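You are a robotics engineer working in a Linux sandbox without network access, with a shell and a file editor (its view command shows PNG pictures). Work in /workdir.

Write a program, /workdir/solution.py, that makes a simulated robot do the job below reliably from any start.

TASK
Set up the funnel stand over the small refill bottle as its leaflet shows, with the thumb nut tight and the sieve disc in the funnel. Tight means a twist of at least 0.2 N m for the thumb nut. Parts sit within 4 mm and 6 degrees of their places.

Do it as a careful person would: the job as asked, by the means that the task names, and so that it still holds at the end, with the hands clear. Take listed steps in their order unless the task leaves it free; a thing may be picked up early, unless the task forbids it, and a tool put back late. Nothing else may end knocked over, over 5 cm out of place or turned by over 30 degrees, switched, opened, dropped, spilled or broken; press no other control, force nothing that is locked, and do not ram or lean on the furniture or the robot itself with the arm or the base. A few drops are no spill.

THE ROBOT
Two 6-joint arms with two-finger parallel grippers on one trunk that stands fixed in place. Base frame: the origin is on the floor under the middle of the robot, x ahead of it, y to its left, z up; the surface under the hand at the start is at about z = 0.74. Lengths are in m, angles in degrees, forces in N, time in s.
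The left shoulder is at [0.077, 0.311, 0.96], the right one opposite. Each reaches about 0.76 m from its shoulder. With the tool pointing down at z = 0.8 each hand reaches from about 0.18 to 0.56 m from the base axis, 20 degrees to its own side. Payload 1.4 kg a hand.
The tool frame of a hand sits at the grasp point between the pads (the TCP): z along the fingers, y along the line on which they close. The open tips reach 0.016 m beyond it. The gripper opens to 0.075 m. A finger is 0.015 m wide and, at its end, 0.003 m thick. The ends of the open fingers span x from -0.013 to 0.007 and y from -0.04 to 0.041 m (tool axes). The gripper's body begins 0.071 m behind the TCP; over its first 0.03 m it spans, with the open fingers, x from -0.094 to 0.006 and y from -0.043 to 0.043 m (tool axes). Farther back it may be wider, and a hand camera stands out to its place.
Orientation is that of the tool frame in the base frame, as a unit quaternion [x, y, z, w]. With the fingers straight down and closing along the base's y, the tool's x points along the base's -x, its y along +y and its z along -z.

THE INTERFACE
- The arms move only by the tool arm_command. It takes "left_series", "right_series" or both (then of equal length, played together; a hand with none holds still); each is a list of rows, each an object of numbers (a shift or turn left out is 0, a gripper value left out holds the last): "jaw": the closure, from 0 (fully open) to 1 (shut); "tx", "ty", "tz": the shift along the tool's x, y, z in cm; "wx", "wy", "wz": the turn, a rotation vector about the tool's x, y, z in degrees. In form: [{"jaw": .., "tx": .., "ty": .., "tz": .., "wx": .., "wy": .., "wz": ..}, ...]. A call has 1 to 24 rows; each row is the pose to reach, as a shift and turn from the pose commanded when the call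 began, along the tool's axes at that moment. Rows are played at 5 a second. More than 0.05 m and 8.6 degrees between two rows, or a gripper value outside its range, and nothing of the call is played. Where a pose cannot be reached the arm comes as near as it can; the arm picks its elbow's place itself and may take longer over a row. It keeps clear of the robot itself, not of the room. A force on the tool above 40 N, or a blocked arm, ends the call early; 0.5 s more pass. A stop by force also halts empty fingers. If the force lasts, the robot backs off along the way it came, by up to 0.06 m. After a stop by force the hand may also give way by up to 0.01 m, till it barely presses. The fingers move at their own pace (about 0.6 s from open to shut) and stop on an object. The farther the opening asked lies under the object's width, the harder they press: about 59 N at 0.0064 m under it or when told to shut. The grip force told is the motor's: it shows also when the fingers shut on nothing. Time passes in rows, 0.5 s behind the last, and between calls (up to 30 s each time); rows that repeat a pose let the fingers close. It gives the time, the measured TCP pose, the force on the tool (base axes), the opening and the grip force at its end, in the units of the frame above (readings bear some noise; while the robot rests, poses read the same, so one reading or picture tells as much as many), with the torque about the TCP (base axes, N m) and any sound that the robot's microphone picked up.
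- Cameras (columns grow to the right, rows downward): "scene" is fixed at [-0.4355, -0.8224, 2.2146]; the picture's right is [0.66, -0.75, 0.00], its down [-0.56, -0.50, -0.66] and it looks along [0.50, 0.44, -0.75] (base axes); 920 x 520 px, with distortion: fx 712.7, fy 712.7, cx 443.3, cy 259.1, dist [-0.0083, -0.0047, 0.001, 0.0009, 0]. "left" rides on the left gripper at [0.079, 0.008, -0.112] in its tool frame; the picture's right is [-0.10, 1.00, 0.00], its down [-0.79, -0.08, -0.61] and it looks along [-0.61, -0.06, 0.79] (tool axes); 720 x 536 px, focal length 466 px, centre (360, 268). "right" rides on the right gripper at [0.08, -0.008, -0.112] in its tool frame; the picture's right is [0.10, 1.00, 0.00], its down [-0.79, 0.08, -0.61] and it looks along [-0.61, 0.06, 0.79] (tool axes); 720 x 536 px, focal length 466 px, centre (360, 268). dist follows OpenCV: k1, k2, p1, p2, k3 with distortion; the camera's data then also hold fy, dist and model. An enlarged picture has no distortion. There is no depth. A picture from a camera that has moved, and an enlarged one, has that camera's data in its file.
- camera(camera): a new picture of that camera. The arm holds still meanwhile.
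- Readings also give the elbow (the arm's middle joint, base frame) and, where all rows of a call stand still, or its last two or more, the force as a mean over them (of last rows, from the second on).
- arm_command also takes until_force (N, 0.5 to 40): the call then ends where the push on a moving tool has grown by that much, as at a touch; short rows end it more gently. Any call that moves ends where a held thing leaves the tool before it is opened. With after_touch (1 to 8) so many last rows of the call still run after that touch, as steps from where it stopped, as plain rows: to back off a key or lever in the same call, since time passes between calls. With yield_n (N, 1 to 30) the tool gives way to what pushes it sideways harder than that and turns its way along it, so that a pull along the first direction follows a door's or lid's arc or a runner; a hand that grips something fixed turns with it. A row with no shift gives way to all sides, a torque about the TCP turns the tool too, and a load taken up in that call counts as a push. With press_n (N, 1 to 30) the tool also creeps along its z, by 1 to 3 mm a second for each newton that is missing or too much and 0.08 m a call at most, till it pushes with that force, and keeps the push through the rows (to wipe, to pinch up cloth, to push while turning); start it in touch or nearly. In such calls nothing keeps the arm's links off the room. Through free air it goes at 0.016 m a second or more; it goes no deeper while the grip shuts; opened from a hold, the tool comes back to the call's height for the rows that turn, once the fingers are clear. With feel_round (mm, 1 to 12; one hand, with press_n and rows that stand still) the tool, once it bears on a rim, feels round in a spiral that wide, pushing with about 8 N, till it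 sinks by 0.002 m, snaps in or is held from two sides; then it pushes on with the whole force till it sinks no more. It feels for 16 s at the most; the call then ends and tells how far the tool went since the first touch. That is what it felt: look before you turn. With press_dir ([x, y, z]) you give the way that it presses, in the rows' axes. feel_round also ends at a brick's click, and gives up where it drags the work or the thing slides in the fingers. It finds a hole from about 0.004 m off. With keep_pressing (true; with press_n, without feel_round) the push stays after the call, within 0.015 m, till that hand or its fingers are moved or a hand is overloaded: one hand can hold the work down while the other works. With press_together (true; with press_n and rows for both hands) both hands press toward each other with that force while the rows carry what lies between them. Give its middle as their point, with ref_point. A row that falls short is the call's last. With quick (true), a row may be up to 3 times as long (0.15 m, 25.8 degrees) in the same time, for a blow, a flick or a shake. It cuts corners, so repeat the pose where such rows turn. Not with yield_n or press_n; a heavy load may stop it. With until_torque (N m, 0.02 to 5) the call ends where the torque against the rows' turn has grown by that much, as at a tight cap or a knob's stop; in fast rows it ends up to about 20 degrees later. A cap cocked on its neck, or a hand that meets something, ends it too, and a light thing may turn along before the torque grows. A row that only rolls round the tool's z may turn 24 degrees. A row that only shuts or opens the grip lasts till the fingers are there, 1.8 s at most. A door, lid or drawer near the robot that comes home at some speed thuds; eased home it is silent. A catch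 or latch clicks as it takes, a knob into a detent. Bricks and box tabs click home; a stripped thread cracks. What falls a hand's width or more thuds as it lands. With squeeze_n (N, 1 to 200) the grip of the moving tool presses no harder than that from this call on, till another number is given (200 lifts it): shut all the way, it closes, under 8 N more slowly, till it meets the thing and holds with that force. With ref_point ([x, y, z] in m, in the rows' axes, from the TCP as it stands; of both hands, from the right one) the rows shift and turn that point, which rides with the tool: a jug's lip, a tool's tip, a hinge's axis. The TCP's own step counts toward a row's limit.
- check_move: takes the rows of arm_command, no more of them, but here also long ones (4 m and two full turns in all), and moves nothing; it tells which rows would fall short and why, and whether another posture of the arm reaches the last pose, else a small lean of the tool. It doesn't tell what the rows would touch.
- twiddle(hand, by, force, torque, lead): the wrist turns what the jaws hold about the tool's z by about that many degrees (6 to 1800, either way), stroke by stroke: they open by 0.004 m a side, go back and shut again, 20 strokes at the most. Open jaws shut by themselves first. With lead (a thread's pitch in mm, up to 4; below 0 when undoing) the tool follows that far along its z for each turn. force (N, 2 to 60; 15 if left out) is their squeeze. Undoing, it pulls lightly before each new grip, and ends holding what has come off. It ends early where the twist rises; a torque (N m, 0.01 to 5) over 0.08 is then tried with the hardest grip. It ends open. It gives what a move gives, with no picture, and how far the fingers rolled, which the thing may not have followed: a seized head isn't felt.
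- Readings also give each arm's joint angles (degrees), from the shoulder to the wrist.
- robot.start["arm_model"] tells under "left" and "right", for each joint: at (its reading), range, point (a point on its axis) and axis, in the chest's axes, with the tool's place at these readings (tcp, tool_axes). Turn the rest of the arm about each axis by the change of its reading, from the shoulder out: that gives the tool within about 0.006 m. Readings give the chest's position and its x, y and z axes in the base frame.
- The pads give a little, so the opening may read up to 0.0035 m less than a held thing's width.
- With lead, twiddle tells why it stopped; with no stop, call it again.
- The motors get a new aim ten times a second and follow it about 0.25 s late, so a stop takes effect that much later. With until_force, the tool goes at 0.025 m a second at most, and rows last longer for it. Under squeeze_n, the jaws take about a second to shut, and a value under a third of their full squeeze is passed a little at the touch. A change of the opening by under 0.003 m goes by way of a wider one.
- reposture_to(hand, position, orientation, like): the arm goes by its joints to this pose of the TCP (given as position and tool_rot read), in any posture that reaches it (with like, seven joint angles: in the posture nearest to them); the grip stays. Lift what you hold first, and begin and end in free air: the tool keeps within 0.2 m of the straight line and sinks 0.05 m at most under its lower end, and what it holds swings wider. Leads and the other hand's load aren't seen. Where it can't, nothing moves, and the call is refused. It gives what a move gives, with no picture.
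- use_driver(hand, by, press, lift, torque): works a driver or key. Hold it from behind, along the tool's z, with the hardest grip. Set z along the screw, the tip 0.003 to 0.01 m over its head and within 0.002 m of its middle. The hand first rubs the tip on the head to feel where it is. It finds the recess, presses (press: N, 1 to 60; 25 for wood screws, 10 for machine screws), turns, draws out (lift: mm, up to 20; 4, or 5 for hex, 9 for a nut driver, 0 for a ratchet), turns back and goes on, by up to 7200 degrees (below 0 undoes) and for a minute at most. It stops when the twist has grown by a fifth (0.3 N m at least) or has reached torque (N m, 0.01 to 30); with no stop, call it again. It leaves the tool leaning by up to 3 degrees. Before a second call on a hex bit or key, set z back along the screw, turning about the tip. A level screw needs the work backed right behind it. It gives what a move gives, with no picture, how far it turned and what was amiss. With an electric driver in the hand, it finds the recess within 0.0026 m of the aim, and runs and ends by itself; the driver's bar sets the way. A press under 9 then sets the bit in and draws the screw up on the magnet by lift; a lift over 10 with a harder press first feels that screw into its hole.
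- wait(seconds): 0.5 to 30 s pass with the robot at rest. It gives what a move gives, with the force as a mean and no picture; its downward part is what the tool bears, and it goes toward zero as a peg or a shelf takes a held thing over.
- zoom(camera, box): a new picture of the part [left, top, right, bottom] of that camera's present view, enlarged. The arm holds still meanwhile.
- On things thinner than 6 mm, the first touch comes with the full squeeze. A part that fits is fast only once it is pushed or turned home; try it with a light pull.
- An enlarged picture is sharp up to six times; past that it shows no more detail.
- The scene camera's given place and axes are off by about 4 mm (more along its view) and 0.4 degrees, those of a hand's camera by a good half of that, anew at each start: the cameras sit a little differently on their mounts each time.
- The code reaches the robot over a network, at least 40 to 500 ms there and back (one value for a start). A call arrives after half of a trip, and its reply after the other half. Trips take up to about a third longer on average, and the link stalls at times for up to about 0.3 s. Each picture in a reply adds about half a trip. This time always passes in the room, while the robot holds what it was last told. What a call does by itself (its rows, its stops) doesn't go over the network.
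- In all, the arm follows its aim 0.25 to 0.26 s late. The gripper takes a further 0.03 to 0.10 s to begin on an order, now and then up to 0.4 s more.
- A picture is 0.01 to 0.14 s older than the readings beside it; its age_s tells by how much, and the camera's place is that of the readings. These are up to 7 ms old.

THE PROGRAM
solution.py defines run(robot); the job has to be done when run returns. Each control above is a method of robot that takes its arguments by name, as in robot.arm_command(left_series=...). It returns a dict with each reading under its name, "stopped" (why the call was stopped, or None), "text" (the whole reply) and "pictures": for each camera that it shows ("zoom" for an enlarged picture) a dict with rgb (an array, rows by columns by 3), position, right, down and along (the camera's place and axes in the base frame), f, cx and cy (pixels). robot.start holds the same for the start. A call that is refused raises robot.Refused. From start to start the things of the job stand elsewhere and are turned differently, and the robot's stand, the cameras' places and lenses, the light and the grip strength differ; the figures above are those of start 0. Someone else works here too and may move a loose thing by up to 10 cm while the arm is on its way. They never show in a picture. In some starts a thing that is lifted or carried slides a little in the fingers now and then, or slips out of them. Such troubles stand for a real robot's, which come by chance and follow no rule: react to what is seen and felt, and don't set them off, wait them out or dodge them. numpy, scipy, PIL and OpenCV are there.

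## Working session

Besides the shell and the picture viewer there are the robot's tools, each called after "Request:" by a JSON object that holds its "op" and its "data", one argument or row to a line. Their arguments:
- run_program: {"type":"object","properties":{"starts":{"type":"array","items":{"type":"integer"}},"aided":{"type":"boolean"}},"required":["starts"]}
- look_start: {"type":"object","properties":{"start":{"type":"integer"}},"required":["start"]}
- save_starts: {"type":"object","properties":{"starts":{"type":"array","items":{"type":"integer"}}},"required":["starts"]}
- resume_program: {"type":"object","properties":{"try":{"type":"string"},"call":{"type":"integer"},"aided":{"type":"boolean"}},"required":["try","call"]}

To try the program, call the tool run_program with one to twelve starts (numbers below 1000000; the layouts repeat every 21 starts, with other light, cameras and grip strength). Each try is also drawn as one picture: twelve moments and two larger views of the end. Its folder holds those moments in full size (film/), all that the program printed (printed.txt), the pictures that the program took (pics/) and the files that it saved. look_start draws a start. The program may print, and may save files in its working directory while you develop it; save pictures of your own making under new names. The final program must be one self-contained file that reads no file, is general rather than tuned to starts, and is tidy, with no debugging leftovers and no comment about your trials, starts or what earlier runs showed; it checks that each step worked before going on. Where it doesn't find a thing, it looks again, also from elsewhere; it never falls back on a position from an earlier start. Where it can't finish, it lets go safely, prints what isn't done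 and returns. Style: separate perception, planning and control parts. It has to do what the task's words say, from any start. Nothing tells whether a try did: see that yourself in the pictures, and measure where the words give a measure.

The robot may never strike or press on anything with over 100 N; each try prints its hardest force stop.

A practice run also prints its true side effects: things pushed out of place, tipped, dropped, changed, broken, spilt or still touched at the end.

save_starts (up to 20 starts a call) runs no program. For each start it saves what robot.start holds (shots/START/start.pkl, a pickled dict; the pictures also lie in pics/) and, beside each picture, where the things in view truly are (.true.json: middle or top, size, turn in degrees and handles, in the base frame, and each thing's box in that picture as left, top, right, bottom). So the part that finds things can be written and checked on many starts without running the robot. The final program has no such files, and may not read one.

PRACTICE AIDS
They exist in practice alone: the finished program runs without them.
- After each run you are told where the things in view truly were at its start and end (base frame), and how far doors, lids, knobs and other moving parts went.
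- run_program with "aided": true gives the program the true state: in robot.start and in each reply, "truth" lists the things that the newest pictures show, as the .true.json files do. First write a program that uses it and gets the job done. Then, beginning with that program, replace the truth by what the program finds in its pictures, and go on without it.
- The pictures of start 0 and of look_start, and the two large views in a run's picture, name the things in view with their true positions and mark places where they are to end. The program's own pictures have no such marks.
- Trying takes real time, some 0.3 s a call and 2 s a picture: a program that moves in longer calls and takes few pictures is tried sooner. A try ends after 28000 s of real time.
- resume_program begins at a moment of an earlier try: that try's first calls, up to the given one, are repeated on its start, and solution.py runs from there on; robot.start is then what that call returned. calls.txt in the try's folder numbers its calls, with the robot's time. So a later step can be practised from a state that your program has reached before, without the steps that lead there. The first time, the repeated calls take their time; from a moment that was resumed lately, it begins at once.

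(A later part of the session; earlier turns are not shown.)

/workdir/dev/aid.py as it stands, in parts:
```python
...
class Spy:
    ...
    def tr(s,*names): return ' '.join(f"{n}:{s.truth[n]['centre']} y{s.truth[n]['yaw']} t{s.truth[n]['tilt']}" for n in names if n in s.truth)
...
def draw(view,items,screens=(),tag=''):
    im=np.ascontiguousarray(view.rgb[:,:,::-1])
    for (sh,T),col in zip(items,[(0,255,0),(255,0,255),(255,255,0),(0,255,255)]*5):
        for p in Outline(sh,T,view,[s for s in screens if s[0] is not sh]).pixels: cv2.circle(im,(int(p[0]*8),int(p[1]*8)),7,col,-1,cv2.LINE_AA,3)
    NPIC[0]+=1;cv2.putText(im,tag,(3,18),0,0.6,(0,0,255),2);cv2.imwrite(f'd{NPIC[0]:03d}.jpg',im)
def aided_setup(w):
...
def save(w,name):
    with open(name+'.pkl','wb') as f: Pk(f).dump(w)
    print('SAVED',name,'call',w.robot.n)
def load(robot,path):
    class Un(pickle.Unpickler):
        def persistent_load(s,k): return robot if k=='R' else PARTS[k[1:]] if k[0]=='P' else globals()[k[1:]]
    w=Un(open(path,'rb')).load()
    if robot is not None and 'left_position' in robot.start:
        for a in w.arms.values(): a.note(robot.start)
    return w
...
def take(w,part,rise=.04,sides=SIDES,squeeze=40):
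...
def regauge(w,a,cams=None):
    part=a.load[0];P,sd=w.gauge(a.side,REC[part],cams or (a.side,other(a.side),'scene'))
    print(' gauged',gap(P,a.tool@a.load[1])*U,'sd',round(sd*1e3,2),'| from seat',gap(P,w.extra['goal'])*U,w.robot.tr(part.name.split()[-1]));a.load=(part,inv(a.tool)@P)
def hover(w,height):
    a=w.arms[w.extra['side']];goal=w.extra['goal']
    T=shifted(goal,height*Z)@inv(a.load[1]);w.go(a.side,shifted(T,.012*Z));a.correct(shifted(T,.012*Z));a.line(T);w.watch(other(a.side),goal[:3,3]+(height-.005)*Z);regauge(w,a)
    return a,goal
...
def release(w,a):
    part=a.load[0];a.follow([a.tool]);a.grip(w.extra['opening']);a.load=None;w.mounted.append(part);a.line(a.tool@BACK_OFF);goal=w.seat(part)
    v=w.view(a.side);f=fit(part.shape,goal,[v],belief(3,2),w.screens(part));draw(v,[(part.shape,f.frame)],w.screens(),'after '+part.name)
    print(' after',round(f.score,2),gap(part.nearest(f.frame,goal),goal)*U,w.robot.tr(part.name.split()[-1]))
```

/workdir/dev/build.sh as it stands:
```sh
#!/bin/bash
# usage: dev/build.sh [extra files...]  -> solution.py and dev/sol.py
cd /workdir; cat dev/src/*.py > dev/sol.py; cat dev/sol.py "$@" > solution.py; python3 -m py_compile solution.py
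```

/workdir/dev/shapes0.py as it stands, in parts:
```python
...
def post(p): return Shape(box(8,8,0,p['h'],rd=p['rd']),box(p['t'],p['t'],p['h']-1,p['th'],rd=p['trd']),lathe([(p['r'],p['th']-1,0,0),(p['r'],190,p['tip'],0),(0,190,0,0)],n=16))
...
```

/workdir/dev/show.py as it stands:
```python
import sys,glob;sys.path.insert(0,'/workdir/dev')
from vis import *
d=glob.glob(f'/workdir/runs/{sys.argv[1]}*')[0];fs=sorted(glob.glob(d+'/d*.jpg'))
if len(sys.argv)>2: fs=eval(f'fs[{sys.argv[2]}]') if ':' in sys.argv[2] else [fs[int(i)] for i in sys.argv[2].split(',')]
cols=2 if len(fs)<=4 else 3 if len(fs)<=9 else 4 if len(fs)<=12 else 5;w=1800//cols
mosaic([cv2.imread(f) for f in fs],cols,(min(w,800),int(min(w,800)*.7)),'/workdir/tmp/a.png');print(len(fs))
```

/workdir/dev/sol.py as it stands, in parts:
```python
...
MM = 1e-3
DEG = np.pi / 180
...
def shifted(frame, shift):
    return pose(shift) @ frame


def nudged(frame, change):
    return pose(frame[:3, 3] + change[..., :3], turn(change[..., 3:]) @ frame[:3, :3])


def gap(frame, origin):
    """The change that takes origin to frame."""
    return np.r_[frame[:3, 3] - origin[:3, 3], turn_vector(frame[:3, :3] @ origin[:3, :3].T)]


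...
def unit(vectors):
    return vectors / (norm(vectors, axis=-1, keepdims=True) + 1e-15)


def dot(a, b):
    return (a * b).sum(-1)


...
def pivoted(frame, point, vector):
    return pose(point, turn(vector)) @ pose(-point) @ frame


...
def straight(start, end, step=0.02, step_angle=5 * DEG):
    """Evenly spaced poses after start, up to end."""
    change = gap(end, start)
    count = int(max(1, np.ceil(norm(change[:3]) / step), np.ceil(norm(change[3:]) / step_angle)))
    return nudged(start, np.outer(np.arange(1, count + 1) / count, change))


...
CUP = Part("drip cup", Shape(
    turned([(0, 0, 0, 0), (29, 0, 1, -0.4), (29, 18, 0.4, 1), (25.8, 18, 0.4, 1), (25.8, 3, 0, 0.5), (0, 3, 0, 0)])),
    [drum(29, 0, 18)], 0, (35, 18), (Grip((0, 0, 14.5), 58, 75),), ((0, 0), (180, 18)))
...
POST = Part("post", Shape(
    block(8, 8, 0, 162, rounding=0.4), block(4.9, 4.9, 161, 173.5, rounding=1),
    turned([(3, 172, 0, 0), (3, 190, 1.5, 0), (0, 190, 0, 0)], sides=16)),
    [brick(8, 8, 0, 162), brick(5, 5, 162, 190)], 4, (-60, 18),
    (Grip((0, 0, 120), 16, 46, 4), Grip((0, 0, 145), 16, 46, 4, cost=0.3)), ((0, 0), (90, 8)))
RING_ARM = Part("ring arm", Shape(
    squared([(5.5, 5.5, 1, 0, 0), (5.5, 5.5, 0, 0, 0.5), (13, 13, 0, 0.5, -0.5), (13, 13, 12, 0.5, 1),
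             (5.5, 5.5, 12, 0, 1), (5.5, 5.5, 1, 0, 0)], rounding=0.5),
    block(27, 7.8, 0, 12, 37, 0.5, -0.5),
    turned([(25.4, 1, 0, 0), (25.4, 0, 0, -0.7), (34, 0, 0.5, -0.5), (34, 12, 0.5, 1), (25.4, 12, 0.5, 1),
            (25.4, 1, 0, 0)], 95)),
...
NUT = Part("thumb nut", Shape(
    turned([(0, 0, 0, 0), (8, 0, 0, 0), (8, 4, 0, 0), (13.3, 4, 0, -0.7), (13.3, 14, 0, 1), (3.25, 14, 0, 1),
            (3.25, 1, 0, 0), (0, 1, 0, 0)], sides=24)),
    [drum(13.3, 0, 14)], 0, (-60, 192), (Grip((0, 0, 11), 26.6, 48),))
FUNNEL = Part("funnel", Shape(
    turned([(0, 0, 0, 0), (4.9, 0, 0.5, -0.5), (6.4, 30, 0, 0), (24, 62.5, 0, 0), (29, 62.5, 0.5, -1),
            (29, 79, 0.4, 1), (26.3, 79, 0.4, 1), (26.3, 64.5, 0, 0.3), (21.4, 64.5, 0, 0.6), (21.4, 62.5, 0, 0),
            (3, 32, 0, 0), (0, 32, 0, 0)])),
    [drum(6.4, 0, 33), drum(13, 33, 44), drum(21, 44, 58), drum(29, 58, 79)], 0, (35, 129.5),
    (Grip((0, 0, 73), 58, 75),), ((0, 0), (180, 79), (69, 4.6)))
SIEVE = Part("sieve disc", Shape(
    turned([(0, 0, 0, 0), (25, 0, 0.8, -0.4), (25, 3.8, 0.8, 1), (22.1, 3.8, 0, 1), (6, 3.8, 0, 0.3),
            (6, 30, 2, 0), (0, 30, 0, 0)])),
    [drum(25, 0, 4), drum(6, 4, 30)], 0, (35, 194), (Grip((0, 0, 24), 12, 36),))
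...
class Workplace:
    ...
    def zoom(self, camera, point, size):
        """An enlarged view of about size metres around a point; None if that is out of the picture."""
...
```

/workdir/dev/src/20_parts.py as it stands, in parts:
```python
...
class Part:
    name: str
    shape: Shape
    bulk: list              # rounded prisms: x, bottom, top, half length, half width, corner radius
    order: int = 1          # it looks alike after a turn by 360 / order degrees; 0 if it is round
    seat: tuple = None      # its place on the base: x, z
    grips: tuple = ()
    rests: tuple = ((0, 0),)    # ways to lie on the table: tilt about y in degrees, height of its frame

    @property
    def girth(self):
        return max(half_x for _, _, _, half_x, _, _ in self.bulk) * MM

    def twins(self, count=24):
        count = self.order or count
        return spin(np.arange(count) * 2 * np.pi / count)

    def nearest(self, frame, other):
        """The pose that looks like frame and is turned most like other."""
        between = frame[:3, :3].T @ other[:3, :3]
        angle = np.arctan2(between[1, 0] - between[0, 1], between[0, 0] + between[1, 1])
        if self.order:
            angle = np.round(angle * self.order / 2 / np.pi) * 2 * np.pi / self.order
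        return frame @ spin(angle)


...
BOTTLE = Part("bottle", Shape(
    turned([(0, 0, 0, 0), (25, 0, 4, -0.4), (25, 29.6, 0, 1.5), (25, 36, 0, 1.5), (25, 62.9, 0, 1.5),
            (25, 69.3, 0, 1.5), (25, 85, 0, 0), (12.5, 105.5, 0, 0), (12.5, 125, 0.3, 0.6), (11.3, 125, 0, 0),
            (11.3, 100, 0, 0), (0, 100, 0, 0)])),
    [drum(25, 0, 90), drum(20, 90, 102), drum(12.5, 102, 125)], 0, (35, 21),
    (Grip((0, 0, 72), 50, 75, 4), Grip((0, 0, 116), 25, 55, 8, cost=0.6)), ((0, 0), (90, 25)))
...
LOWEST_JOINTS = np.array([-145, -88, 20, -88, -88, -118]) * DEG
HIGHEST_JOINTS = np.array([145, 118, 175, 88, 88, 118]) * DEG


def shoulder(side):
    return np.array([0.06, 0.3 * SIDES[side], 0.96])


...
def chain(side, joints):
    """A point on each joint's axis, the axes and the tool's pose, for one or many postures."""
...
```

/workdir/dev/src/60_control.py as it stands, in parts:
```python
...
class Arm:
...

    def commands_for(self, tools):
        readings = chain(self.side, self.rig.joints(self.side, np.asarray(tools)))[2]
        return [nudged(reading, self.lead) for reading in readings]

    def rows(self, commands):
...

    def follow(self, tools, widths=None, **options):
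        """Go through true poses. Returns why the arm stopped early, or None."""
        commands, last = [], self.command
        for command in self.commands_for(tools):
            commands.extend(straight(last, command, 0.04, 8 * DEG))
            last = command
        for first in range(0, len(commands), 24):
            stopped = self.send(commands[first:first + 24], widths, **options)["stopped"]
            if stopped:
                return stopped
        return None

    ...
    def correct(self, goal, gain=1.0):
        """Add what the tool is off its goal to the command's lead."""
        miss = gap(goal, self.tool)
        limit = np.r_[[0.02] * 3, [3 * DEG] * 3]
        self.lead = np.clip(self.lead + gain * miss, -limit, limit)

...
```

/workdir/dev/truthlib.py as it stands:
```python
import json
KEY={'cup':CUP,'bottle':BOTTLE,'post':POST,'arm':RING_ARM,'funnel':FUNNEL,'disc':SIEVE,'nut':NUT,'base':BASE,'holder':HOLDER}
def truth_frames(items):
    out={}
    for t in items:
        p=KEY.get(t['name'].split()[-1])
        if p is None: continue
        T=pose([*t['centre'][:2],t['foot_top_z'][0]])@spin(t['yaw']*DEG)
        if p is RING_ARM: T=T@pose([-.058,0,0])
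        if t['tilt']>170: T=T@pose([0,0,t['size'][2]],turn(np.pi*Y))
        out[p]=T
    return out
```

View /workdir/tmp/a.png

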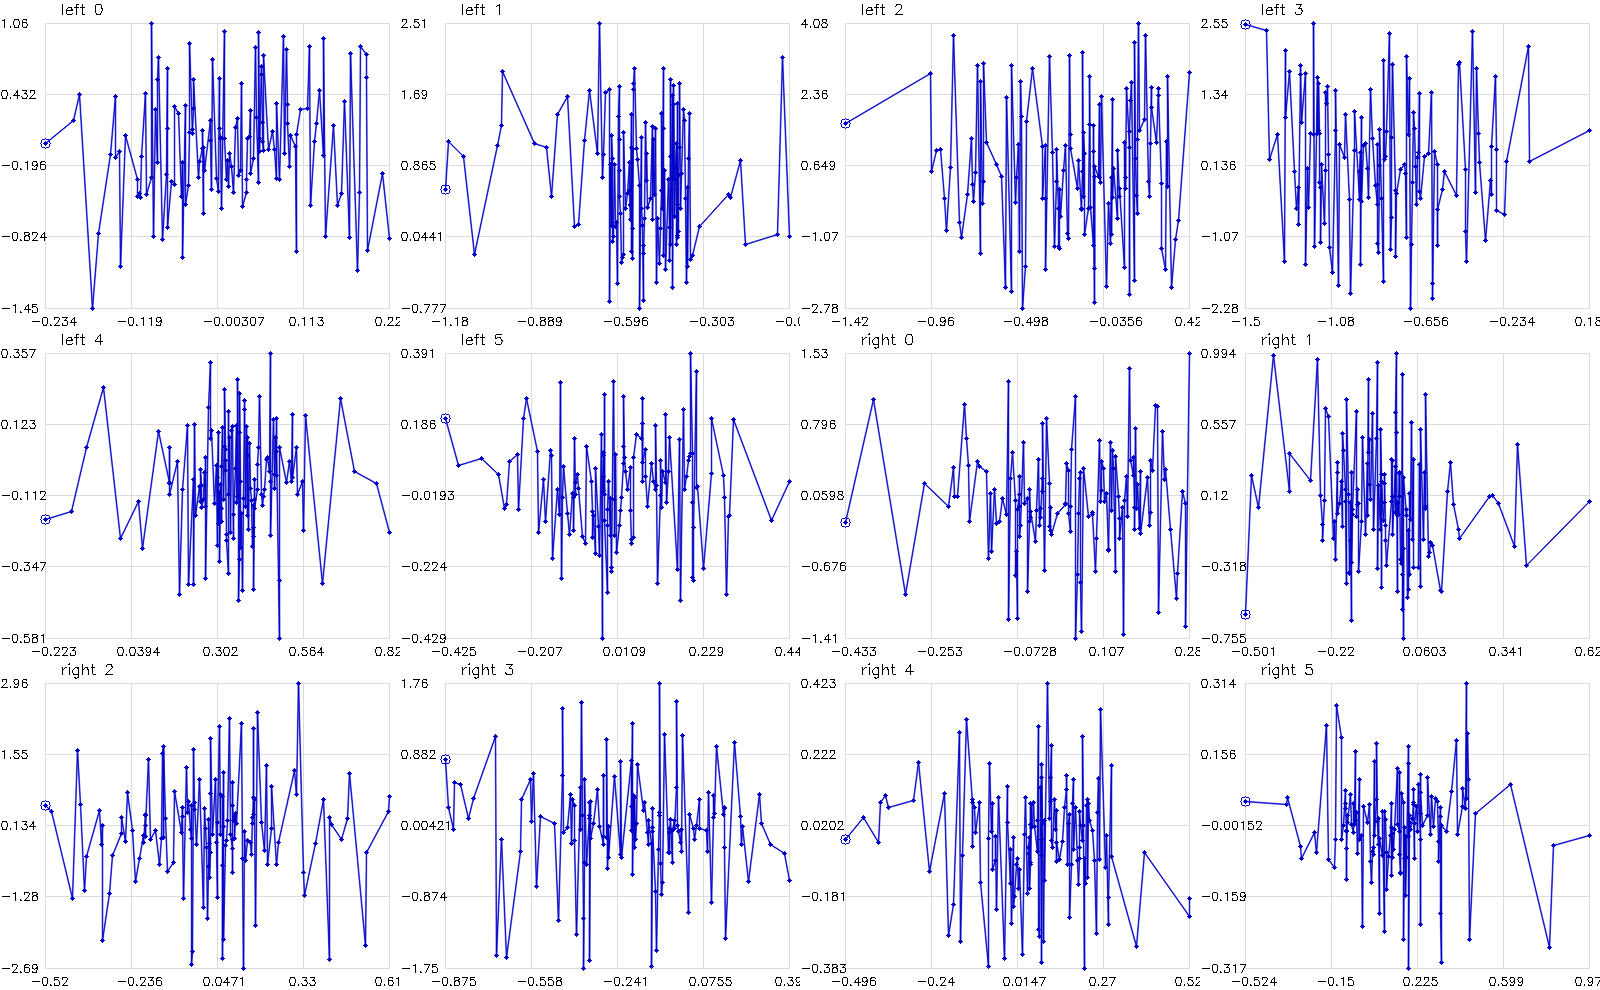

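```bash
cd /workdir && python - <<'EOF'
import re
p='dev/src/60_control.py';s=open(p).read()
s=s.replace('''    def commands_for(self, tools):
        readings = chain(self.side, self.rig.joints(self.side, np.asarray(tools)))[2]
        return [nudged(reading, self.lead) for reading in readings]
''','''    @property
    def held(self):
        """The pose of the part in the hand."""
        return self.tool @ self.load[1]

    def commands_for(self, tools, push=None):
        """Commands for true poses; push is a force that the foot of the held part is to exert there."""
        joints = self.rig.joints(self.side, np.asarray(tools))
        if push is not None:
            points, axes, reading = chain(self.side, joints)
            foot = (reading @ self.load[1])[:, None, :3, 3]
            joints = joints + dot(np.cross(axes, foot - points), np.reshape(push, (-1, 1, 3))) / STIFFNESS
        return [nudged(reading, self.lead) for reading in chain(self.side, joints)[2]]
''')
s=s.replace('''    def follow(self, tools, widths=None, **options):''','''    def follow(self, tools, widths=None, push=None, **options):''')
s=s.replace('for command in self.commands_for(tools):','for command in self.commands_for(tools, push):')
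open(p,'w').write(s)
p='dev/src/20_parts.py';s=open(p).read()
s=s.replace('''HIGHEST_JOINTS = np.array([145, 118, 175, 88, 88, 118]) * DEG
''','''HIGHEST_JOINTS = np.array([145, 118, 175, 88, 88, 118]) * DEG
STIFFNESS = np.array([80, 80, 80, 10, 10, 10])      # N m per radian
''')
open(p,'w').write(s)
EOF
cat >> dev/aid.py <<'EOF'
def where(w,a,goal,tag=''):
    e=gap(a.held,goal);R=goal[:3,:3];print(f'  {tag}: foot',np.r_[R.T@e[:3],R.T@e[3:]]*U,'lead',a.lead[:3]*1e3,'F',a.force,w.robot.tr(a.load[0].name.split()[-1]))
def put(a,frames,**k): return a.follow(np.asarray(frames)@inv(a.load[1]),**k)
def descend(w,a,frame,heights,goal):
    for z in heights:
        P=shifted(frame,z*MM*Z);put(a,straight(a.held,P,.006));where(w,a,goal,f'z{z}');a.correct(P@inv(a.load[1]),.6)
def snap(w,cam,point,tag=''):
    v=w.zoom(cam,point,.06)
    if v is not None: draw(v,[],tag=tag)
EOF
cat > dev/exp019.py <<'EOF'
def run(robot):
    robot=Spy(robot);w=load(robot,'/workdir/runs/016_start20/post.pkl');a=w.arms['left'];goal=w.extra['goal'];w.mounted.remove(BOTTLE)
    regauge(w,a)
    mouth=shifted(goal,.05*Z);R=goal[:3,:3]
    out=unit((goal[:3,3]-shoulder(a.side))*[1,1,0])
    corners=np.array([[1,1,0],[1,-1,0],[-1,1,0],[-1,-1,0]])@R.T;d=corners[(corners@out).argmax()];print('corner',R.T@d,d)
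    tip=mouth[:3,3]+.008*d;axis=unit(np.cross(Z,d))
    def at(tilt,inset,z): return shifted(pivoted(mouth,tip,axis*tilt*DEG),-inset*MM*d+z*MM*Z)
    descend(w,a,at(10,3,0),[18,13,9,5,2],goal);regauge(w,a);descend(w,a,at(10,3,0),[1],goal)
    S=lambda t:snap(w,'right',mouth[:3,3],t)
    put(a,[at(10,3,z) for z in (0,-1,-2,-2,-2)],push=np.outer([.2,.4,.6,.8,1],-1.0*Z));where(w,a,goal,'down');S('down')
    put(a,[at(10,i,-2) for i in (2,1,0,0,-.3,0,-.3,0)],push=-1.0*Z+np.outer([0,0,0,.3,.6,1,1,1],.8*d));where(w,a,goal,'corner');S('corner')
    put(a,[at(t,0,-2-(10-t)*.4) for t in (9,8,7,6,5)],push=-1.2*Z+.6*d);where(w,a,goal,'half');S('half')
    put(a,[at(t,0,-2-(10-t)*.4) for t in (4,3,2,1,0,0)],push=-1.2*Z+.4*d);where(w,a,goal,'straight');S('straight')
    for k in range(6):
        z=(gap(a.held,mouth)[2])/MM
        if z>-3 or z<-48.5: break
        put(a,[pivoted(shifted(mouth,max(-51,z-1.5*(i+1))*MM*Z),mouth[:3,3],.6*DEG*np.array([np.cos(i*1.5),np.sin(i*1.5),0])*(i<9)) for i in range(10)],push=-1.0*Z);where(w,a,goal,'in')
    S('end');save(w,'in')
EOF
dev/build.sh dev/aid.py dev/exp019.py
```

```text
(no output)
```

Request:
{"op": "resume_program", "data": {
  "try": "016_start20",
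  "call": 111,
  "aided": true
}}

```text
start 20: the program ran to its end; ended at 231 s after 24 calls; force stops 0; side effects: fs post is still touched; picture: runs/019_start20/film.png
truly, at the start (base frame, m): drip cup middle [0.414, -0.21, 0.749], turned -23.0 degrees; small refill bottle middle [0.547, -0.246, 0.802], turned 73.0 degrees; square post middle [0.564, 0.147, 0.849], turned -82.0 degrees; ring arm middle [0.387, 0.224, 0.746], turned 54.0 degrees; small orange funnel middle [0.571, 0.326, 0.779], turned -146.0 degrees; sieve disc middle [0.236, -0.217, 0.755], turned -174.0 degrees; thumb nut middle [0.363, 0.017, 0.747], turned 9.0 degrees; funnel stand base middle [0.47, -0.05, 0.774], turned -90.0 degrees; funnel holder middle [0.556, 0.197, 0.78], turned -82.0 degrees
truly, at the end (base frame, m): drip cup middle [0.47, -0.085, 0.767], turned 30.0 degrees; small refill bottle middle [0.387, -0.199, 0.764], turned 25.0 degrees; square post middle [0.469, 0.01, 0.854], turned -90.0 degrees; ring arm middle [0.387, 0.224, 0.746], turned 54.0 degrees; small orange funnel middle [0.571, 0.326, 0.779], turned -146.0 degrees; thumb nut middle [0.363, 0.017, 0.747], turned 9.0 degrees; funnel stand base middle [0.47, -0.05, 0.774], turned -90.0 degrees; funnel holder middle [0.556, 0.197, 0.78], turned -82.0 degrees; funnel stand leaflet middle [0.73, -0.084, 0.873], turned -89.0 degrees
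0.00 held 0.85/0.35 [-2.61  0.86  4.15  0.66 -0.19 -1.23]
   gauge right rec 0.82/0.36 held 0.87/0.41 [-0.79 -3.43  1.09  0.46 -0.12  0.61]
   gauge scene rec 0.73/0.71 held 0.96/0.45 [-0.2   0.79  1.39 -0.02 -0.36  0.07]
 gauged [ 0.46 -0.39  0.31  0.17 -0.1   0.22] sd 0.72 | from seat [ 5.88  0.72 57.76  0.32  0.03  0.73] post:[0.476, 0.01, 0.91] y-89.0 t1
corner [ 1. -1.  0.] [ 1. -1.  0.]
  z18: foot [ 0.9   0.68 68.82  6.55  6.54  0.28] lead [ 5.26 -3.64  4.5 ] F [-7.4  8.3 -5.1] post:[0.482, -0.001, 0.92] y-90.0 t9
  z13: foot [-1.69  1.49 66.53  6.95  7.05  0.2 ] lead [ 3.66 -3.    5.06] F [ 4.6 -3.3  0.8] post:[0.48, 0.0, 0.916] y-90.0 t10
  z9: foot [-4.05  2.64 60.79  7.24  7.42  0.08] lead [ 2.96 -2.33  4.1 ] F [ 4.4 -5.6  1.4] post:[0.478, 0.001, 0.91] y-90.0 t11
  z5: foot [-3.24  4.   53.24  7.48  7.27 -0.2 ] lead [ 3.2  -1.96  4.26] F [ 5.  -6.2  0.2] post:[0.478, 0.001, 0.903] y-91.0 t11
  z2: foot [-2.5   3.4  51.67  7.33  7.16 -0.13] lead [ 3.17 -2.1   6.58] F [ 2.5 -1.  -0.4] post:[0.479, 0.001, 0.902] y-91.0 t11
   gauge left rec 0.00/0.00 held 0.87/0.35 [-1.66  0.67  4.37  0.19 -0.26 -1.38]
   gauge right rec 0.80/0.35 held 0.88/0.41 [-1.45 -2.91  0.39  0.37  0.03  0.35]
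   gauge scene rec 0.70/0.74 held 0.91/0.53 [-1.27  1.57  1.39 -0.19 -0.29 -0.32]
 gauged [-0.31 -0.21 -0.38  0.14 -0.03  0.03] sd 0.64 | from seat [-2.79  3.2  51.29  7.5   7.11 -0.09] post:[0.479, 0.001, 0.902] y-91.0 t11
  z1: foot [-2.39  3.48 51.45  6.98  7.14  0.2 ] lead [ 2.83 -2.07  8.01] F [-8.5  7.6 -5. ] post:[0.478, 0.0, 0.902] y-91.0 t10
  down: foot [-3.96  3.96 50.92  6.96  7.13 -0.05] lead [ 2.43 -2.56  8.91] F [-8.5  6.9 -3.7] post:[0.477, 0.001, 0.902] y-91.0 t10
  corner: foot [-0.01 -0.37 49.36  7.11  7.02 -0.12] lead [ 2.43 -2.56  8.91] F [ 0.1 -0.1 -0.4] post:[0.481, -0.002, 0.9] y-91.0 t10
  half: foot [-0.37 -0.24 45.14  3.91  3.59 -0.11] lead [ 2.43 -2.56  8.91] F [ 5.6 -6.1  0.2] post:[0.476, 0.003, 0.896] y-90.0 t6
  straight: foot [-0.12  0.56 40.55  0.58 -0.    0.22] lead [ 2.43 -2.56  8.91] F [ 2.9 -2.3 -0.7] post:[0.47, 0.009, 0.893] y-90.0 t1
  in: foot [-0.73  0.49 27.38 -0.02 -0.01 -0.15] lead [ 2.43 -2.56  8.91] F [-1.9  2.7 -1.2] post:[0.47, 0.01, 0.88] y-90.0 t0
  in: foot [-0.58  0.74 14.77  0.3  -0.37 -0.02] lead [ 2.43 -2.56  8.91] F [ 1.1 -0.8 -0.4] post:[0.469, 0.01, 0.867] y-90.0 t0
  in: foot [-0.32  0.57  1.45  0.05 -0.53 -0.01] lead [ 2.43 -2.56  8.91] F [-0.7  0.8 -0.4] post:[0.469, 0.01, 0.854] y-90.0 t0
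SAVED in call 24
```

```bash
cd /workdir
cat tmp/t14.py; python tmp/t14.py 2>&1 | tail -30
```

```text
import sys;sys.path.insert(0,'dev')
from sol import *
exec(open('dev/truthlib.py').read())
import pickle,time
np.set_printoptions(precision=2,suppress=True,linewidth=200)
st=pickle.load(open('shots/0/start.pkl','rb'))
rig=Rig({s:read_tool(st,s) for s in SIDES},{n:View(n,p) for n,p in st['pictures'].items()})
L=json.load(open('layouts.json'))
for k,v in L.items():
    W=truth_frames(v.values())
    if BASE not in W: continue
    out=[];t0=time.time()
    for part in KIT:
        goal=W[BASE]@pose([part.seat[0]*MM,0,part.seat[1]*MM])
        obs=SURROUNDINGS+[Obstacle(p.bulk,T) for p,T in W.items() if p is not part]
        t=plan_transfer(rig,part,W[part],goal,obs,(.04,.07 if part in(POST,FUNNEL) else .04))
        if t is None: out.append(f'{part.name[:4]}:NONE         ')
        else: out.append(f"{part.name[:4]}:{t.side[0]}{part.grips.index(t.grip)} {np.arcsin(-(t.goal@t.hold)[2,0])/DEG:3.0f} {t.cost:4.1f}")
        W[part]=goal
    print(k.rjust(2),' | '.join(out),round(time.time()-t0,1))
 0 drip:r0  22  0.2 | bott:r0  22  0.1 | post:l0  45  0.5 | ring:r1  22  2.0 | thum:r0  38  0.4 | funn:r0  38  0.5 | siev:r0  30  0.3 0.8
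 1 drip:r0  22  0.1 | bott:l0  22  0.1 | post:l1  22  0.4 | ring:r0  38  0.4 | thum:l0  22  0.1 | funn:r0  38  0.4 | siev:r0  30  0.2 1.0
 2 drip:r0  22  0.1 | bott:r0  22  0.2 | post:l0  45  0.5 | ring:r0 -30  2.9 | thum:r0  38  0.4 | funn:l0  52  1.0 | siev:r0  30  0.2 0.8
 4 drip:r0  22  0.1 | bott:r0  22  0.4 | post:r0  52  1.0 | ring:r0  22  0.2 | thum:r0  30  0.2 | funn:r0  22  0.2 | siev:r0  22  0.2 0.7
 5 drip:r0  22  0.1 | bott:r0  22  0.2 | post:l0  45  0.6 | ring:r0  45  1.0 | thum:r0  30  0.2 | funn:r0  52  1.0 | siev:r0  30  0.2 1.1
 6 drip:r0  22  0.2 | bott:r0  30  0.3 | post:l0  52  1.0 | ring:NONE          | thum:r0  45  0.6 | funn:l0  52  1.1 | siev:r0  38  0.3 0.8
 7 drip:r0  22  0.1 | bott:l0  30  0.1 | post:l1  30  0.5 | ring:r1  45  2.1 | thum:r0  30  0.3 | funn:l0  45  0.6 | siev:r0  22  0.2 0.8
 8 drip:r0  22  0.2 | bott:r0  22  0.2 | post:l1  30  0.5 | ring:NONE          | thum:r0  30  0.2 | funn:r0  38  0.4 | siev:r0  22  0.2 0.9
 9 drip:r0  22  0.1 | bott:r0  22  0.2 | post:r0  45  0.6 | ring:r1  30  1.3 | thum:r0  22  0.2 | funn:r0  30  0.3 | siev:r0  22  0.2 0.9
10 drip:r0  22  0.1 | bott:l0  22  0.1 | post:l1  22  0.4 | ring:NONE          | thum:l0  22  0.2 | funn:l0  30  0.3 | siev:l0  30  0.2 0.9
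11 drip:r0  22  0.1 | bott:r0  22  0.1 | post:l0  45  0.6 | ring:l1  45  3.4 | thum:r0  22  0.3 | funn:l0  45  0.7 | siev:r0  22  0.2 0.7
12 drip:r0  22  0.2 | bott:r0  22  0.1 | post:l0  45  0.7 | ring:r1  38  1.5 | thum:l0  45  0.6 | funn:l0  52  1.0 | siev:r0  30  0.2 0.9
14 drip:r0  22  0.1 | bott:r0  22  0.2 | post:l1  22  0.4 | ring:NONE          | thum:l0  30  0.2 | funn:r0  38  0.4 | siev:r0  30  0.2 1.1
15 drip:r0  22  0.1 | bott:r0  22  0.1 | post:l0  45  0.6 | ring:NONE          | thum:r0  38  0.3 | funn:l0  45  0.7 | siev:r0  30  0.3 1.1
16 drip:r0  30  0.2 | bott:l0  30  0.2 | post:l1  22  0.4 | ring:NONE          | thum:l0  22  0.2 | funn:l0  30  0.3 | siev:l0  30  0.2 1.0
18 drip:r0  22  0.1 | bott:l0  30  0.2 | post:l1  30  0.5 | ring:r0  30  1.6 | thum:l0  30  0.2 | funn:r0  30  0.3 | siev:r0  22  0.2 0.9
19 drip:r0  22  0.1 | bott:l0  30  0.1 | post:l1  30  0.5 | ring:NONE          | thum:l0  30  0.3 | funn:l0  38  0.5 | siev:r0  22  0.2 0.8
20 drip:r0  22  0.1 | bott:r0  22  0.1 | post:l1  30  0.5 | ring:l0  38  0.5 | thum:r0  30  0.2 | funn:l0  38  0.5 | siev:r0  22  0.3 0.8
```

```bash
cd /workdir && cat >> dev/aid.py <<'EOF'
ENTRY={CUP:4,BOTTLE:15,POST:50,RING_ARM:28,NUT:16,FUNNEL:62.5,SIEVE:14.5}
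def ring(n,step=1.3): return np.c_[np.cos(np.arange(n)*step),np.sin(np.arange(n)*step),np.zeros(n)]
def sink(w,a,goal,floor=0.,push=1.0):
    stuck=0
    for k in range(16):
        z=gap(a.held,goal)[2]/MM
        if z<floor+1.0 and k: return True
        n=10 if not stuck else 20
        zs=np.maximum(z-1.5*np.arange(1,n+1),max(floor-1,z-(15 if not stuck else 2)))
        r=(.6 if not stuck else .8+1.2*stuck)*np.sin(np.pi*np.arange(1,n+1)/n)**.5
        put(a,[shifted(goal,(zz*Z+rr*c)*MM) for zz,rr,c in zip(zs,r,ring(n))],push=-push*Z);where(w,a,goal,f'sink{stuck}')
        if z-gap(a.held,goal)[2]/MM<1: 
            stuck+=1
            if stuck>3: return False
        else: stuck=0
def corner(w,a,goal):
    mouth=shifted(goal,.05*Z);R=goal[:3,:3]
    out=unit((goal[:3,3]-shoulder(a.side))*[1,1,0])
    corners=np.array([[1,1,0],[1,-1,0],[-1,1,0],[-1,-1,0]])@R.T;d=corners[(corners@out).argmax()]
    tip=mouth[:3,3]+.008*d;axis=unit(np.cross(Z,d))
    def at(tilt,inset,z): return shifted(pivoted(mouth,tip,axis*tilt*DEG),-inset*MM*d+z*MM*Z)
    descend(w,a,at(10,3,0),[16,12,8,5,2],goal)
    put(a,[at(10,3,z) for z in (0,-1,-2,-2,-2)],push=np.outer([.2,.4,.6,.8,1],-1.0*Z));where(w,a,goal,'down')
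    put(a,[at(10,i,-2) for i in (2,1,0,0,-.3,0,-.3,0)],push=-1.0*Z+np.outer([0,0,0,.3,.6,1,1,1],.8*d));where(w,a,goal,'corner')
    put(a,[at(t,0,-2-(10-t)*.4) for t in (9,8,7,6,5,4,3,2,1,0,0)],push=-1.2*Z+.5*d);where(w,a,goal,'straight')
def mount(w,part,**k):
    take(w,part,**k);e=ENTRY[part];a,g=hover(w,(e+14)*MM)
    if part is POST: corner(w,a,g)
    else: descend(w,a,g,[e+10,e+7,e+4,e+2],g)
    ok=sink(w,a,g);print(' sunk',ok);regauge(w,a);release(w,a)
EOF
cat > dev/exp020.py <<'EOF'
def run(robot):
    robot=Spy(robot);w=Workplace(robot);aided_setup(w)
    mount(w,CUP);mount(w,BOTTLE);mount(w,POST,rise=.045,squeeze=200);save(w,'s3')
    mount(w,RING_ARM,squeeze=200);save(w,'s4')
    take(w,NUT);a,g=hover(w,.03);save(w,'s5')
EOF
dev/build.sh dev/aid.py dev/exp020.py
```

```text
(no output)
```

Request:
{"op": "run_program", "data": {
  "starts": [20],
  "aided": true
}}

```text
start 20: the program ran to its end; ended at 324 s after 184 calls; force stops 0; side effects: fs nut is still touched; picture: runs/020_start20/film.png
truly, at the start (base frame, m): drip cup middle [0.414, -0.21, 0.749], turned -23.0 degrees; small refill bottle middle [0.547, -0.246, 0.802], turned 73.0 degrees; square post middle [0.564, 0.147, 0.849], turned -82.0 degrees; ring arm middle [0.387, 0.224, 0.746], turned 54.0 degrees; small orange funnel middle [0.571, 0.326, 0.779], turned -146.0 degrees; sieve disc middle [0.236, -0.217, 0.755], turned -174.0 degrees; thumb nut middle [0.363, 0.017, 0.747], turned 9.0 degrees; funnel stand base middle [0.47, -0.05, 0.774], turned -90.0 degrees; funnel holder middle [0.556, 0.197, 0.78], turned -82.0 degrees
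truly, at the end (base frame, m): small refill bottle middle [0.469, -0.084, 0.823], turned 120.0 degrees; square post middle [0.47, 0.009, 0.853], turned -90.0 degrees; ring arm middle [0.47, -0.049, 0.923], turned -90.0 degrees; small orange funnel middle [0.571, 0.326, 0.779], turned -146.0 degrees; sieve disc middle [0.236, -0.217, 0.755], turned -174.0 degrees; thumb nut middle [0.471, 0.013, 0.966], turned 60.0 degrees; funnel stand base middle [0.47, -0.05, 0.774], turned -90.0 degrees; funnel holder middle [0.555, 0.197, 0.78], turned -83.0 degrees; funnel stand leaflet middle [0.73, -0.084, 0.873], turned -89.0 degrees
-0.71  0.   -0.29  0.21] lead [1.1  0.85 0.26] F [-0.1  0.4 -0.7] M [-0.06 -0.01 -0.02] w 39.8 0.1
 held 0.77 0.52 [ 0.2   1.18 -1.6   0.25 -0.18  0.31] 0.0147
   gauge left rec 0.71/0.21 held 0.79/0.50 [-0.77  3.07 -3.86 -0.15  0.18  0.19]
   gauge right rec 0.83/0.36 held 0.74/0.69 [ 1.95  2.61 -4.92  0.58  1.06 -0.01]
   gauge scene rec 0.84/0.49 held 0.74/0.35 [-0.31  1.84 -5.44  0.97  0.42  0.58]
 gauged [-0.31  2.76 -3.97  0.38  0.6   0.22] sd 1.45 | from seat [ 0.37  2.96 35.07  0.98  1.27 -0.  ] arm:[0.47, -0.045, 0.96] y-90.0 t2
  z38: foot [-1.83 -0.35 32.34 -0.97  0.73 -0.16] lead [-0.5  -1.78 -0.6 ] F [-0.7  1.1 -0.9] arm:[0.47, -0.047, 0.958] y-90.0 t1
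  z35: foot [ 0.13 -0.39 31.88 -0.29 -0.02  0.15] lead [-0.47 -2.69  3.03] F [ 8.4 -2.9  2.6] arm:[0.47, -0.049, 0.958] y-90.0 t1
  z32: foot [ 0.52 -0.37 31.08 -0.19 -0.02 -0.16] lead [-0.36 -2.62  4.89] F [ 9.6 -4.1  3.4] arm:[0.47, -0.049, 0.958] y-90.0 t0
  z30: foot [ 0.95 -0.77 28.81 -0.27  0.06 -0.18] lead [-0.13 -2.32  5.44] F [-4.   3.2 -1.8] arm:[0.47, -0.049, 0.956] y-90.0 t0
  sink0: foot [-1.05 -1.16 11.32 -0.25  0.34 -0.01] lead [ 0.34 -1.73  6.17] F [-6.8  3.3 -2.5] arm:[0.468, -0.049, 0.938] y-90.0 t1
  sink0: foot [ 0.3  -0.17 -0.47  0.29 -0.03 -0.08] lead [ 0.34 -1.73  6.17] F [ 4.  -1.2  2.2] arm:[0.47, -0.049, 0.927] y-90.0 t0
 sunk True
   gauge left rec 0.63/0.22 held 0.72/0.46 [-0.17 -0.71  0.04 -0.54 -0.05 -0.08]
   gauge right rec 0.78/0.26 held 0.69/0.65 [ 0.83 -0.14  0.08 -0.02  0.15 -0.7 ]
   gauge scene rec 0.85/0.61 held 0.74/0.25 [ 0.52 -1.31 -1.    0.49 -0.05  0.17]
 gauged [ 0.07 -0.03  0.22 -0.12  0.04 -0.21] sd 1.38 | from seat [-0.1  -0.32 -0.25 -0.15 -0.25 -0.29] arm:[0.47, -0.049, 0.927] y-90.0 t0
 after 0.81 [ 0.65 -2.29  4.6   4.36  0.06  0.11] arm:[0.47, -0.049, 0.923] y-90.0 t5
SAVED s4 call 163
thumb nut right (0, 0, 11) 30 0.2
 seen 0.87 1.0 [-0.7  -0.82  1.53 -0.   -0.01 -0.14]
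  at miss [ 0.49  0.36 -0.17  0.14  0.01  0.07] lead [0.04 0.09 0.32] F [ 0.   1.8 -1.3] M [ 0.02  0.03 -0.03] w 47.8 0.0
 held 0.94 0.71 [-0.72 -0.1  -0.62  0.18 -0.29 -0.11] 0.0256
   gauge right rec 0.76/0.24 held 0.93/0.80 [-0.05  2.45 -0.54 -0.81 -0.69  0.01]
   gauge left rec 0.69/0.25 held 0.72/0.45 [ 1.09  1.27 -3.04 -0.47 -0.06 -0.  ]
   gauge scene rec 0.00/0.00 held 0.00/0.00 [-3.79 -2.03 -0.01  0.05 -0.09 -0.  ]
 gauged [ 0.33  2.21 -1.93 -0.39 -0.27 -0.  ] sd 1.7 | from seat [ 0.55  4.12 26.26 -0.24 -0.27  0.44] nut:[0.471, 0.013, 0.966] y60.0 t1
SAVED s5 call 184
```

```bash
cd /workdir && grep -v "gauge [lrs]\|^cal" runs/020_start20/printed.txt | cut -c1-190 | head -60; python dev/show.py 020_start20 -15:
```

```text
gauge [-1.2  -0.17  0.    0.    0.   -0.21]
drip cup right (0, 0, 14.5) 22 0.1
 seen 0.64 1.0 [ 0.21 -0.74  0.4  -0.08 -0.12  0.11]
  at miss [-0.14  0.77 -0.4   0.16  0.15  0.17] lead [ 1.16 -0.53 -1.06] F [ 4.9  1.3 -0.9] M [0.03 0.15 0.09] w 75.0 0.1
 held 0.57 0.9 [-2.37 -0.3   1.16 -0.05 -0.73  0.02] 0.0571
 gauged [ 2.24 -1.37 -2.87  0.56 -0.41 -0.04] sd 0.49 | from seat [ 1.95 -1.5  15.16  0.76 -0.58  0.03] cup:[0.471, -0.086, 0.783] y30.0 t0
  z14: foot [-0.24 -0.45 13.72  0.56  0.07  0.21] lead [-0.37  2.19 -1.35] F [-2.3 -2.3 -0.3] cup:[0.469, -0.085, 0.782] y30.0 t1
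  z11: foot [-0.9  -0.7  10.35 -0.05  0.24  0.22] lead [-0.13  2.58 -1.19] F [-1.9 -0.8  1.1] cup:[0.468, -0.085, 0.779] y30.0 t1
  z8: foot [-2.3  -0.21  7.83 -0.2   0.33  0.31] lead [ 0.44  2.87 -0.82] F [-0.7 -1.1 -0.7] cup:[0.467, -0.084, 0.776] y30.0 t1
  z6: foot [-1.15  0.2   6.55 -0.2   0.33  0.31] lead [ 1.7   2.61 -0.73] F [-2.5 -1.6  1.2] cup:[0.468, -0.083, 0.775] y30.0 t1
  sink0: foot [ 0.64 -0.43 -0.57 -0.47 -0.21 -0.35] lead [ 2.24  2.3  -1.08] F [-1.1 -1.4  1. ] cup:[0.469, -0.085, 0.768] y29.0 t1
 sunk True
 gauged [-0.85  0.27  0.8  -0.07 -0.1  -0.02] sd 0.52 | from seat [-0.35 -0.32  0.23 -0.58 -0.18 -0.37] cup:[0.469, -0.085, 0.768] y29.0 t1
 after 0.76 [ 0.59  0.15  2.12 -0.05 -0.97  0.  ] cup:[0.47, -0.084, 0.767] y29.0 t0
bottle right (0, 0, 72) 30 0.16
 seen 0.8 0.96 [ 0.57 -4.11  3.01 -0.08 -0.17 -0.56]
  at miss [-0.11 -0.81 -0.85  0.03 -0.01 -0.19] lead [ 0.66 -0.43  1.69] F [ 8.9  0.7 -0.8] M [ 0.03  0.09 -0.05] w 74.7 0.1
 held 0.6 0.75 [-0.8  -0.15  0.76  0.58  0.24 -0.33] 0.047
 gauged [-0.6  -1.44 -1.33 -0.12  0.14  0.02] sd 0.6 | from seat [ 0.55 -0.23 28.93  0.01  0.09  0.12] bottle:[0.471, -0.084, 0.852] y120.0 t0
  z25: foot [ 0.41 -1.34 25.63 -0.08 -0.25  0.08] lead [ 1.55  0.54 -0.93] F [ 0.6 -0.4  0.1] bottle:[0.471, -0.083, 0.849] y120.0 t0
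  z22: foot [ 1.2  -1.6  22.73 -0.21 -0.47  0.1 ] lead [ 0.88  0.87 -1.3 ] F [0.2 0.6 1.6] bottle:[0.472, -0.083, 0.846] y120.0 t1
  z19: foot [-0.24 -0.25 18.51 -0.12  0.22 -0.26] lead [ 0.02  0.98 -1.72] F [3.  1.  1.6] bottle:[0.47, -0.083, 0.842] y119.0 t0
  z17: foot [-0.06 -0.42 17.71 -0.18  0.13 -0.27] lead [-0.04  0.97 -1.43] F [ 0.  -0.6  0. ] bottle:[0.471, -0.083, 0.841] y119.0 t0
  sink0: foot [-2.59  1.62  0.41  0.22  0.66 -0.06] lead [-0.16  0.96 -1.86] F [ 0.4 -0.5  1.1] bottle:[0.468, -0.084, 0.824] y120.0 t1
 sunk True
 gauged [ 0.63  1.47  0.02 -0.12  0.41  0.03] sd 0.56 | from seat [-2.08  0.05  0.43 -0.58  0.94 -0.03] bottle:[0.468, -0.084, 0.824] y120.0 t1
 after 0.81 [-0.1  -1.39  3.27  0.21 -0.51  0.  ] bottle:[0.469, -0.084, 0.823] y120.0 t0
post left (0, 0, 120) 45 0.55
 seen 0.77 0.71 [-5.91  2.05  4.73  0.29  0.05 -0.96]
  at miss [0.79 0.07 0.03 0.   0.09 0.03] lead [ 2.24 -0.99 -0.22] F [-2.3  0.7  0.4] M [ 0.03 -0.02  0.02] w 45.6 0.0
 held 0.74 0.34 [-0.73  1.24  0.23  0.19 -0.31  0.35] 0.0155
 gauged [ 4.8  -1.08 -3.32  0.18  0.03  0.39] sd 0.75 | from seat [ 4.05 -1.67 61.94 -0.05  0.15  0.23] post:[0.474, 0.008, 0.914] y-90.0 t0
  z16: foot [-1.02  2.14 68.14  6.52  6.93  0.05] lead [ 5.56 -1.7   3.99] F [-7.7  8.2 -5.6] post:[0.481, 0.002, 0.92] y-90.0 t10
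  z12: foot [-1.53  1.89 65.81  6.93  6.82 -0.03] lead [ 4.63 -1.98  3.8 ] F [ 3.3 -3.   0.9] post:[0.48, 0.001, 0.917] y-90.0 t10
  z8: foot [-3.2   3.38 59.4   7.29  7.18  0.  ] lead [ 4.16 -1.57  2.65] F [ 3.1 -1.7  0.6] post:[0.479, 0.002, 0.91] y-90.0 t10
  z5: foot [-1.71  2.16 57.48  7.08  6.93 -0.09] lead [ 4.2  -1.58  3.03] F [ 0.9 -1.   0.4] post:[0.48, 0.001, 0.909] y-90.0 t10
  z2: foot [-3.12  2.9  52.11  7.2   7.29  0.21] lead [ 3.7  -1.14  2.71] F [-2.   3.1 -2.6] post:[0.479, 0.001, 0.903] y-90.0 t10
  down: foot [-2.18  3.01 50.97  6.78  6.82  0.04] lead [ 3.54 -0.98  3.86] F [ 4.6 -4.3  1.8] post:[0.479, 0.001, 0.902] y-90.0 t10
  corner: foot [-0.23  0.26 47.12  7.14  7.29  0.06] lead [ 3.54 -0.98  3.86] F [-3.6  3.8 -1.1] post:[0.482, -0.002, 0.898] y-90.0 t10
  straight: foot [-0.2   0.11 35.49  0.29  0.25  0.01] lead [ 3.54 -0.98  3.86] F [ 1.3 -1.9 -1.9] post:[0.47, 0.009, 0.888] y-90.0 t1
  sink0: foot [-1.36 -0.48 18.35  0.23  0.25 -0.14] lead [ 3.54 -0.98  3.86] F [0.8 0.  2.3] post:[0.47, 0.01, 0.871] y-90.0 t0
  sink0: foot [-0.45  0.97  1.97  0.14  0.25  0.07] lead [ 3.54 -0.98  3.86] F [ 0.8 -1.2  0.9] post:[0.47, 0.01, 0.855] y-90.0 t0
  sink0: foot [-0.58  0.26  0.48  0.03  0.14  0.02] lead [ 3.54 -0.98  3.86] F [ 0.6 -0.8  2. ] post:[0.47, 0.01, 0.853] y-90.0 t0
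 sunk True
 gauged [ 0.7  -0.12  0.32  0.1  -0.22 -0.1 ] sd 1.21 | from seat [ 0.12  0.15  0.8   0.13 -0.08 -0.08] post:[0.47, 0.01, 0.853] y-90.0 t0
 after 0.85 [-0.81  1.5   4.37  0.14 -0.5  -1.01] post:[0.47, 0.01, 0.853] y-90.0 t0
SAVED s3 call 130
ring arm left (35, 0, 11) 37 0.52
 seen 0.81 0.92 [-2.68  4.03  1.71  0.32 -0.19  0.37]
  at miss [ 0.38 -0.15 -0.71  0.   -0.29  0.21] lead [1.1  0.85 0.26] F [-0.1  0.4 -0.7] M [-0.06 -0.01 -0.02] w 39.8 0.1
 held 0.77 0.52 [ 0.2   1.18 -1.6   0.25 -0.18  0.31] 0.0147
 gauged [-0.31  2.76 -3.97  0.38  0.6   0.22] sd 1.45 | from seat [ 0.37  2.96 35.07  0.98  1.27 -0.  ] arm:[0.47, -0.045, 0.96] y-90.0 t2
  z38: foot [-1.83 -0.35 32.34 -0.97  0.73 -0.16] lead [-0.5  -1.78 -0.6 ] F [-0.7  1.1 -0.9] arm:[0.47, -0.047, 0.958] y-90.0 t1
  z35: foot [ 0.13 -0.39 31.88 -0.29 -0.02  0.15] lead [-0.47 -2.69  3.03] F [ 8.4 -2.9  2.6] arm:[0.47, -0.049, 0.958] y-90.0 t1
  z32: foot [ 0.52 -0.37 31.08 -0.19 -0.02 -0.16] lead [-0.36 -2.62  4.89] F [ 9.6 -4.1  3.4] arm:[0.47, -0.049, 0.958] y-90.0 t0
  z30: foot [ 0.95 -0.77 28.81 -0.27  0.06 -0.18] lead [-0.13 -2.32  5.44] F [-4.   3.2 -1.8] arm:[0.47, -0.049, 0.956] y-90.0 t0
  sink0: foot [-1.05 -1.16 11.32 -0.25  0.34 -0.01] lead [ 0.34 -1.73  6.17] F [-6.8  3.3 -2.5] arm:[0.468, -0.049, 0.938] y-90.0 t1
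  sink0: foot [ 0.3  -0.17 -0.47  0.29 -0.03 -0.08] lead [ 0.34 -1.73  6.17] F [ 4.  -1.2  2.2] arm:[0.47, -0.049, 0.927] y-90.0 t0
 sunk True
 gauged [ 0.07 -0.03  0.22 -0.12  0.04 -0.21] sd 1.38 | from seat [-0.1  -0.32 -0.25 -0.15 -0.25 -0.29] arm:[0.47, -0.049, 0.927] y-90.0 t0
15
```

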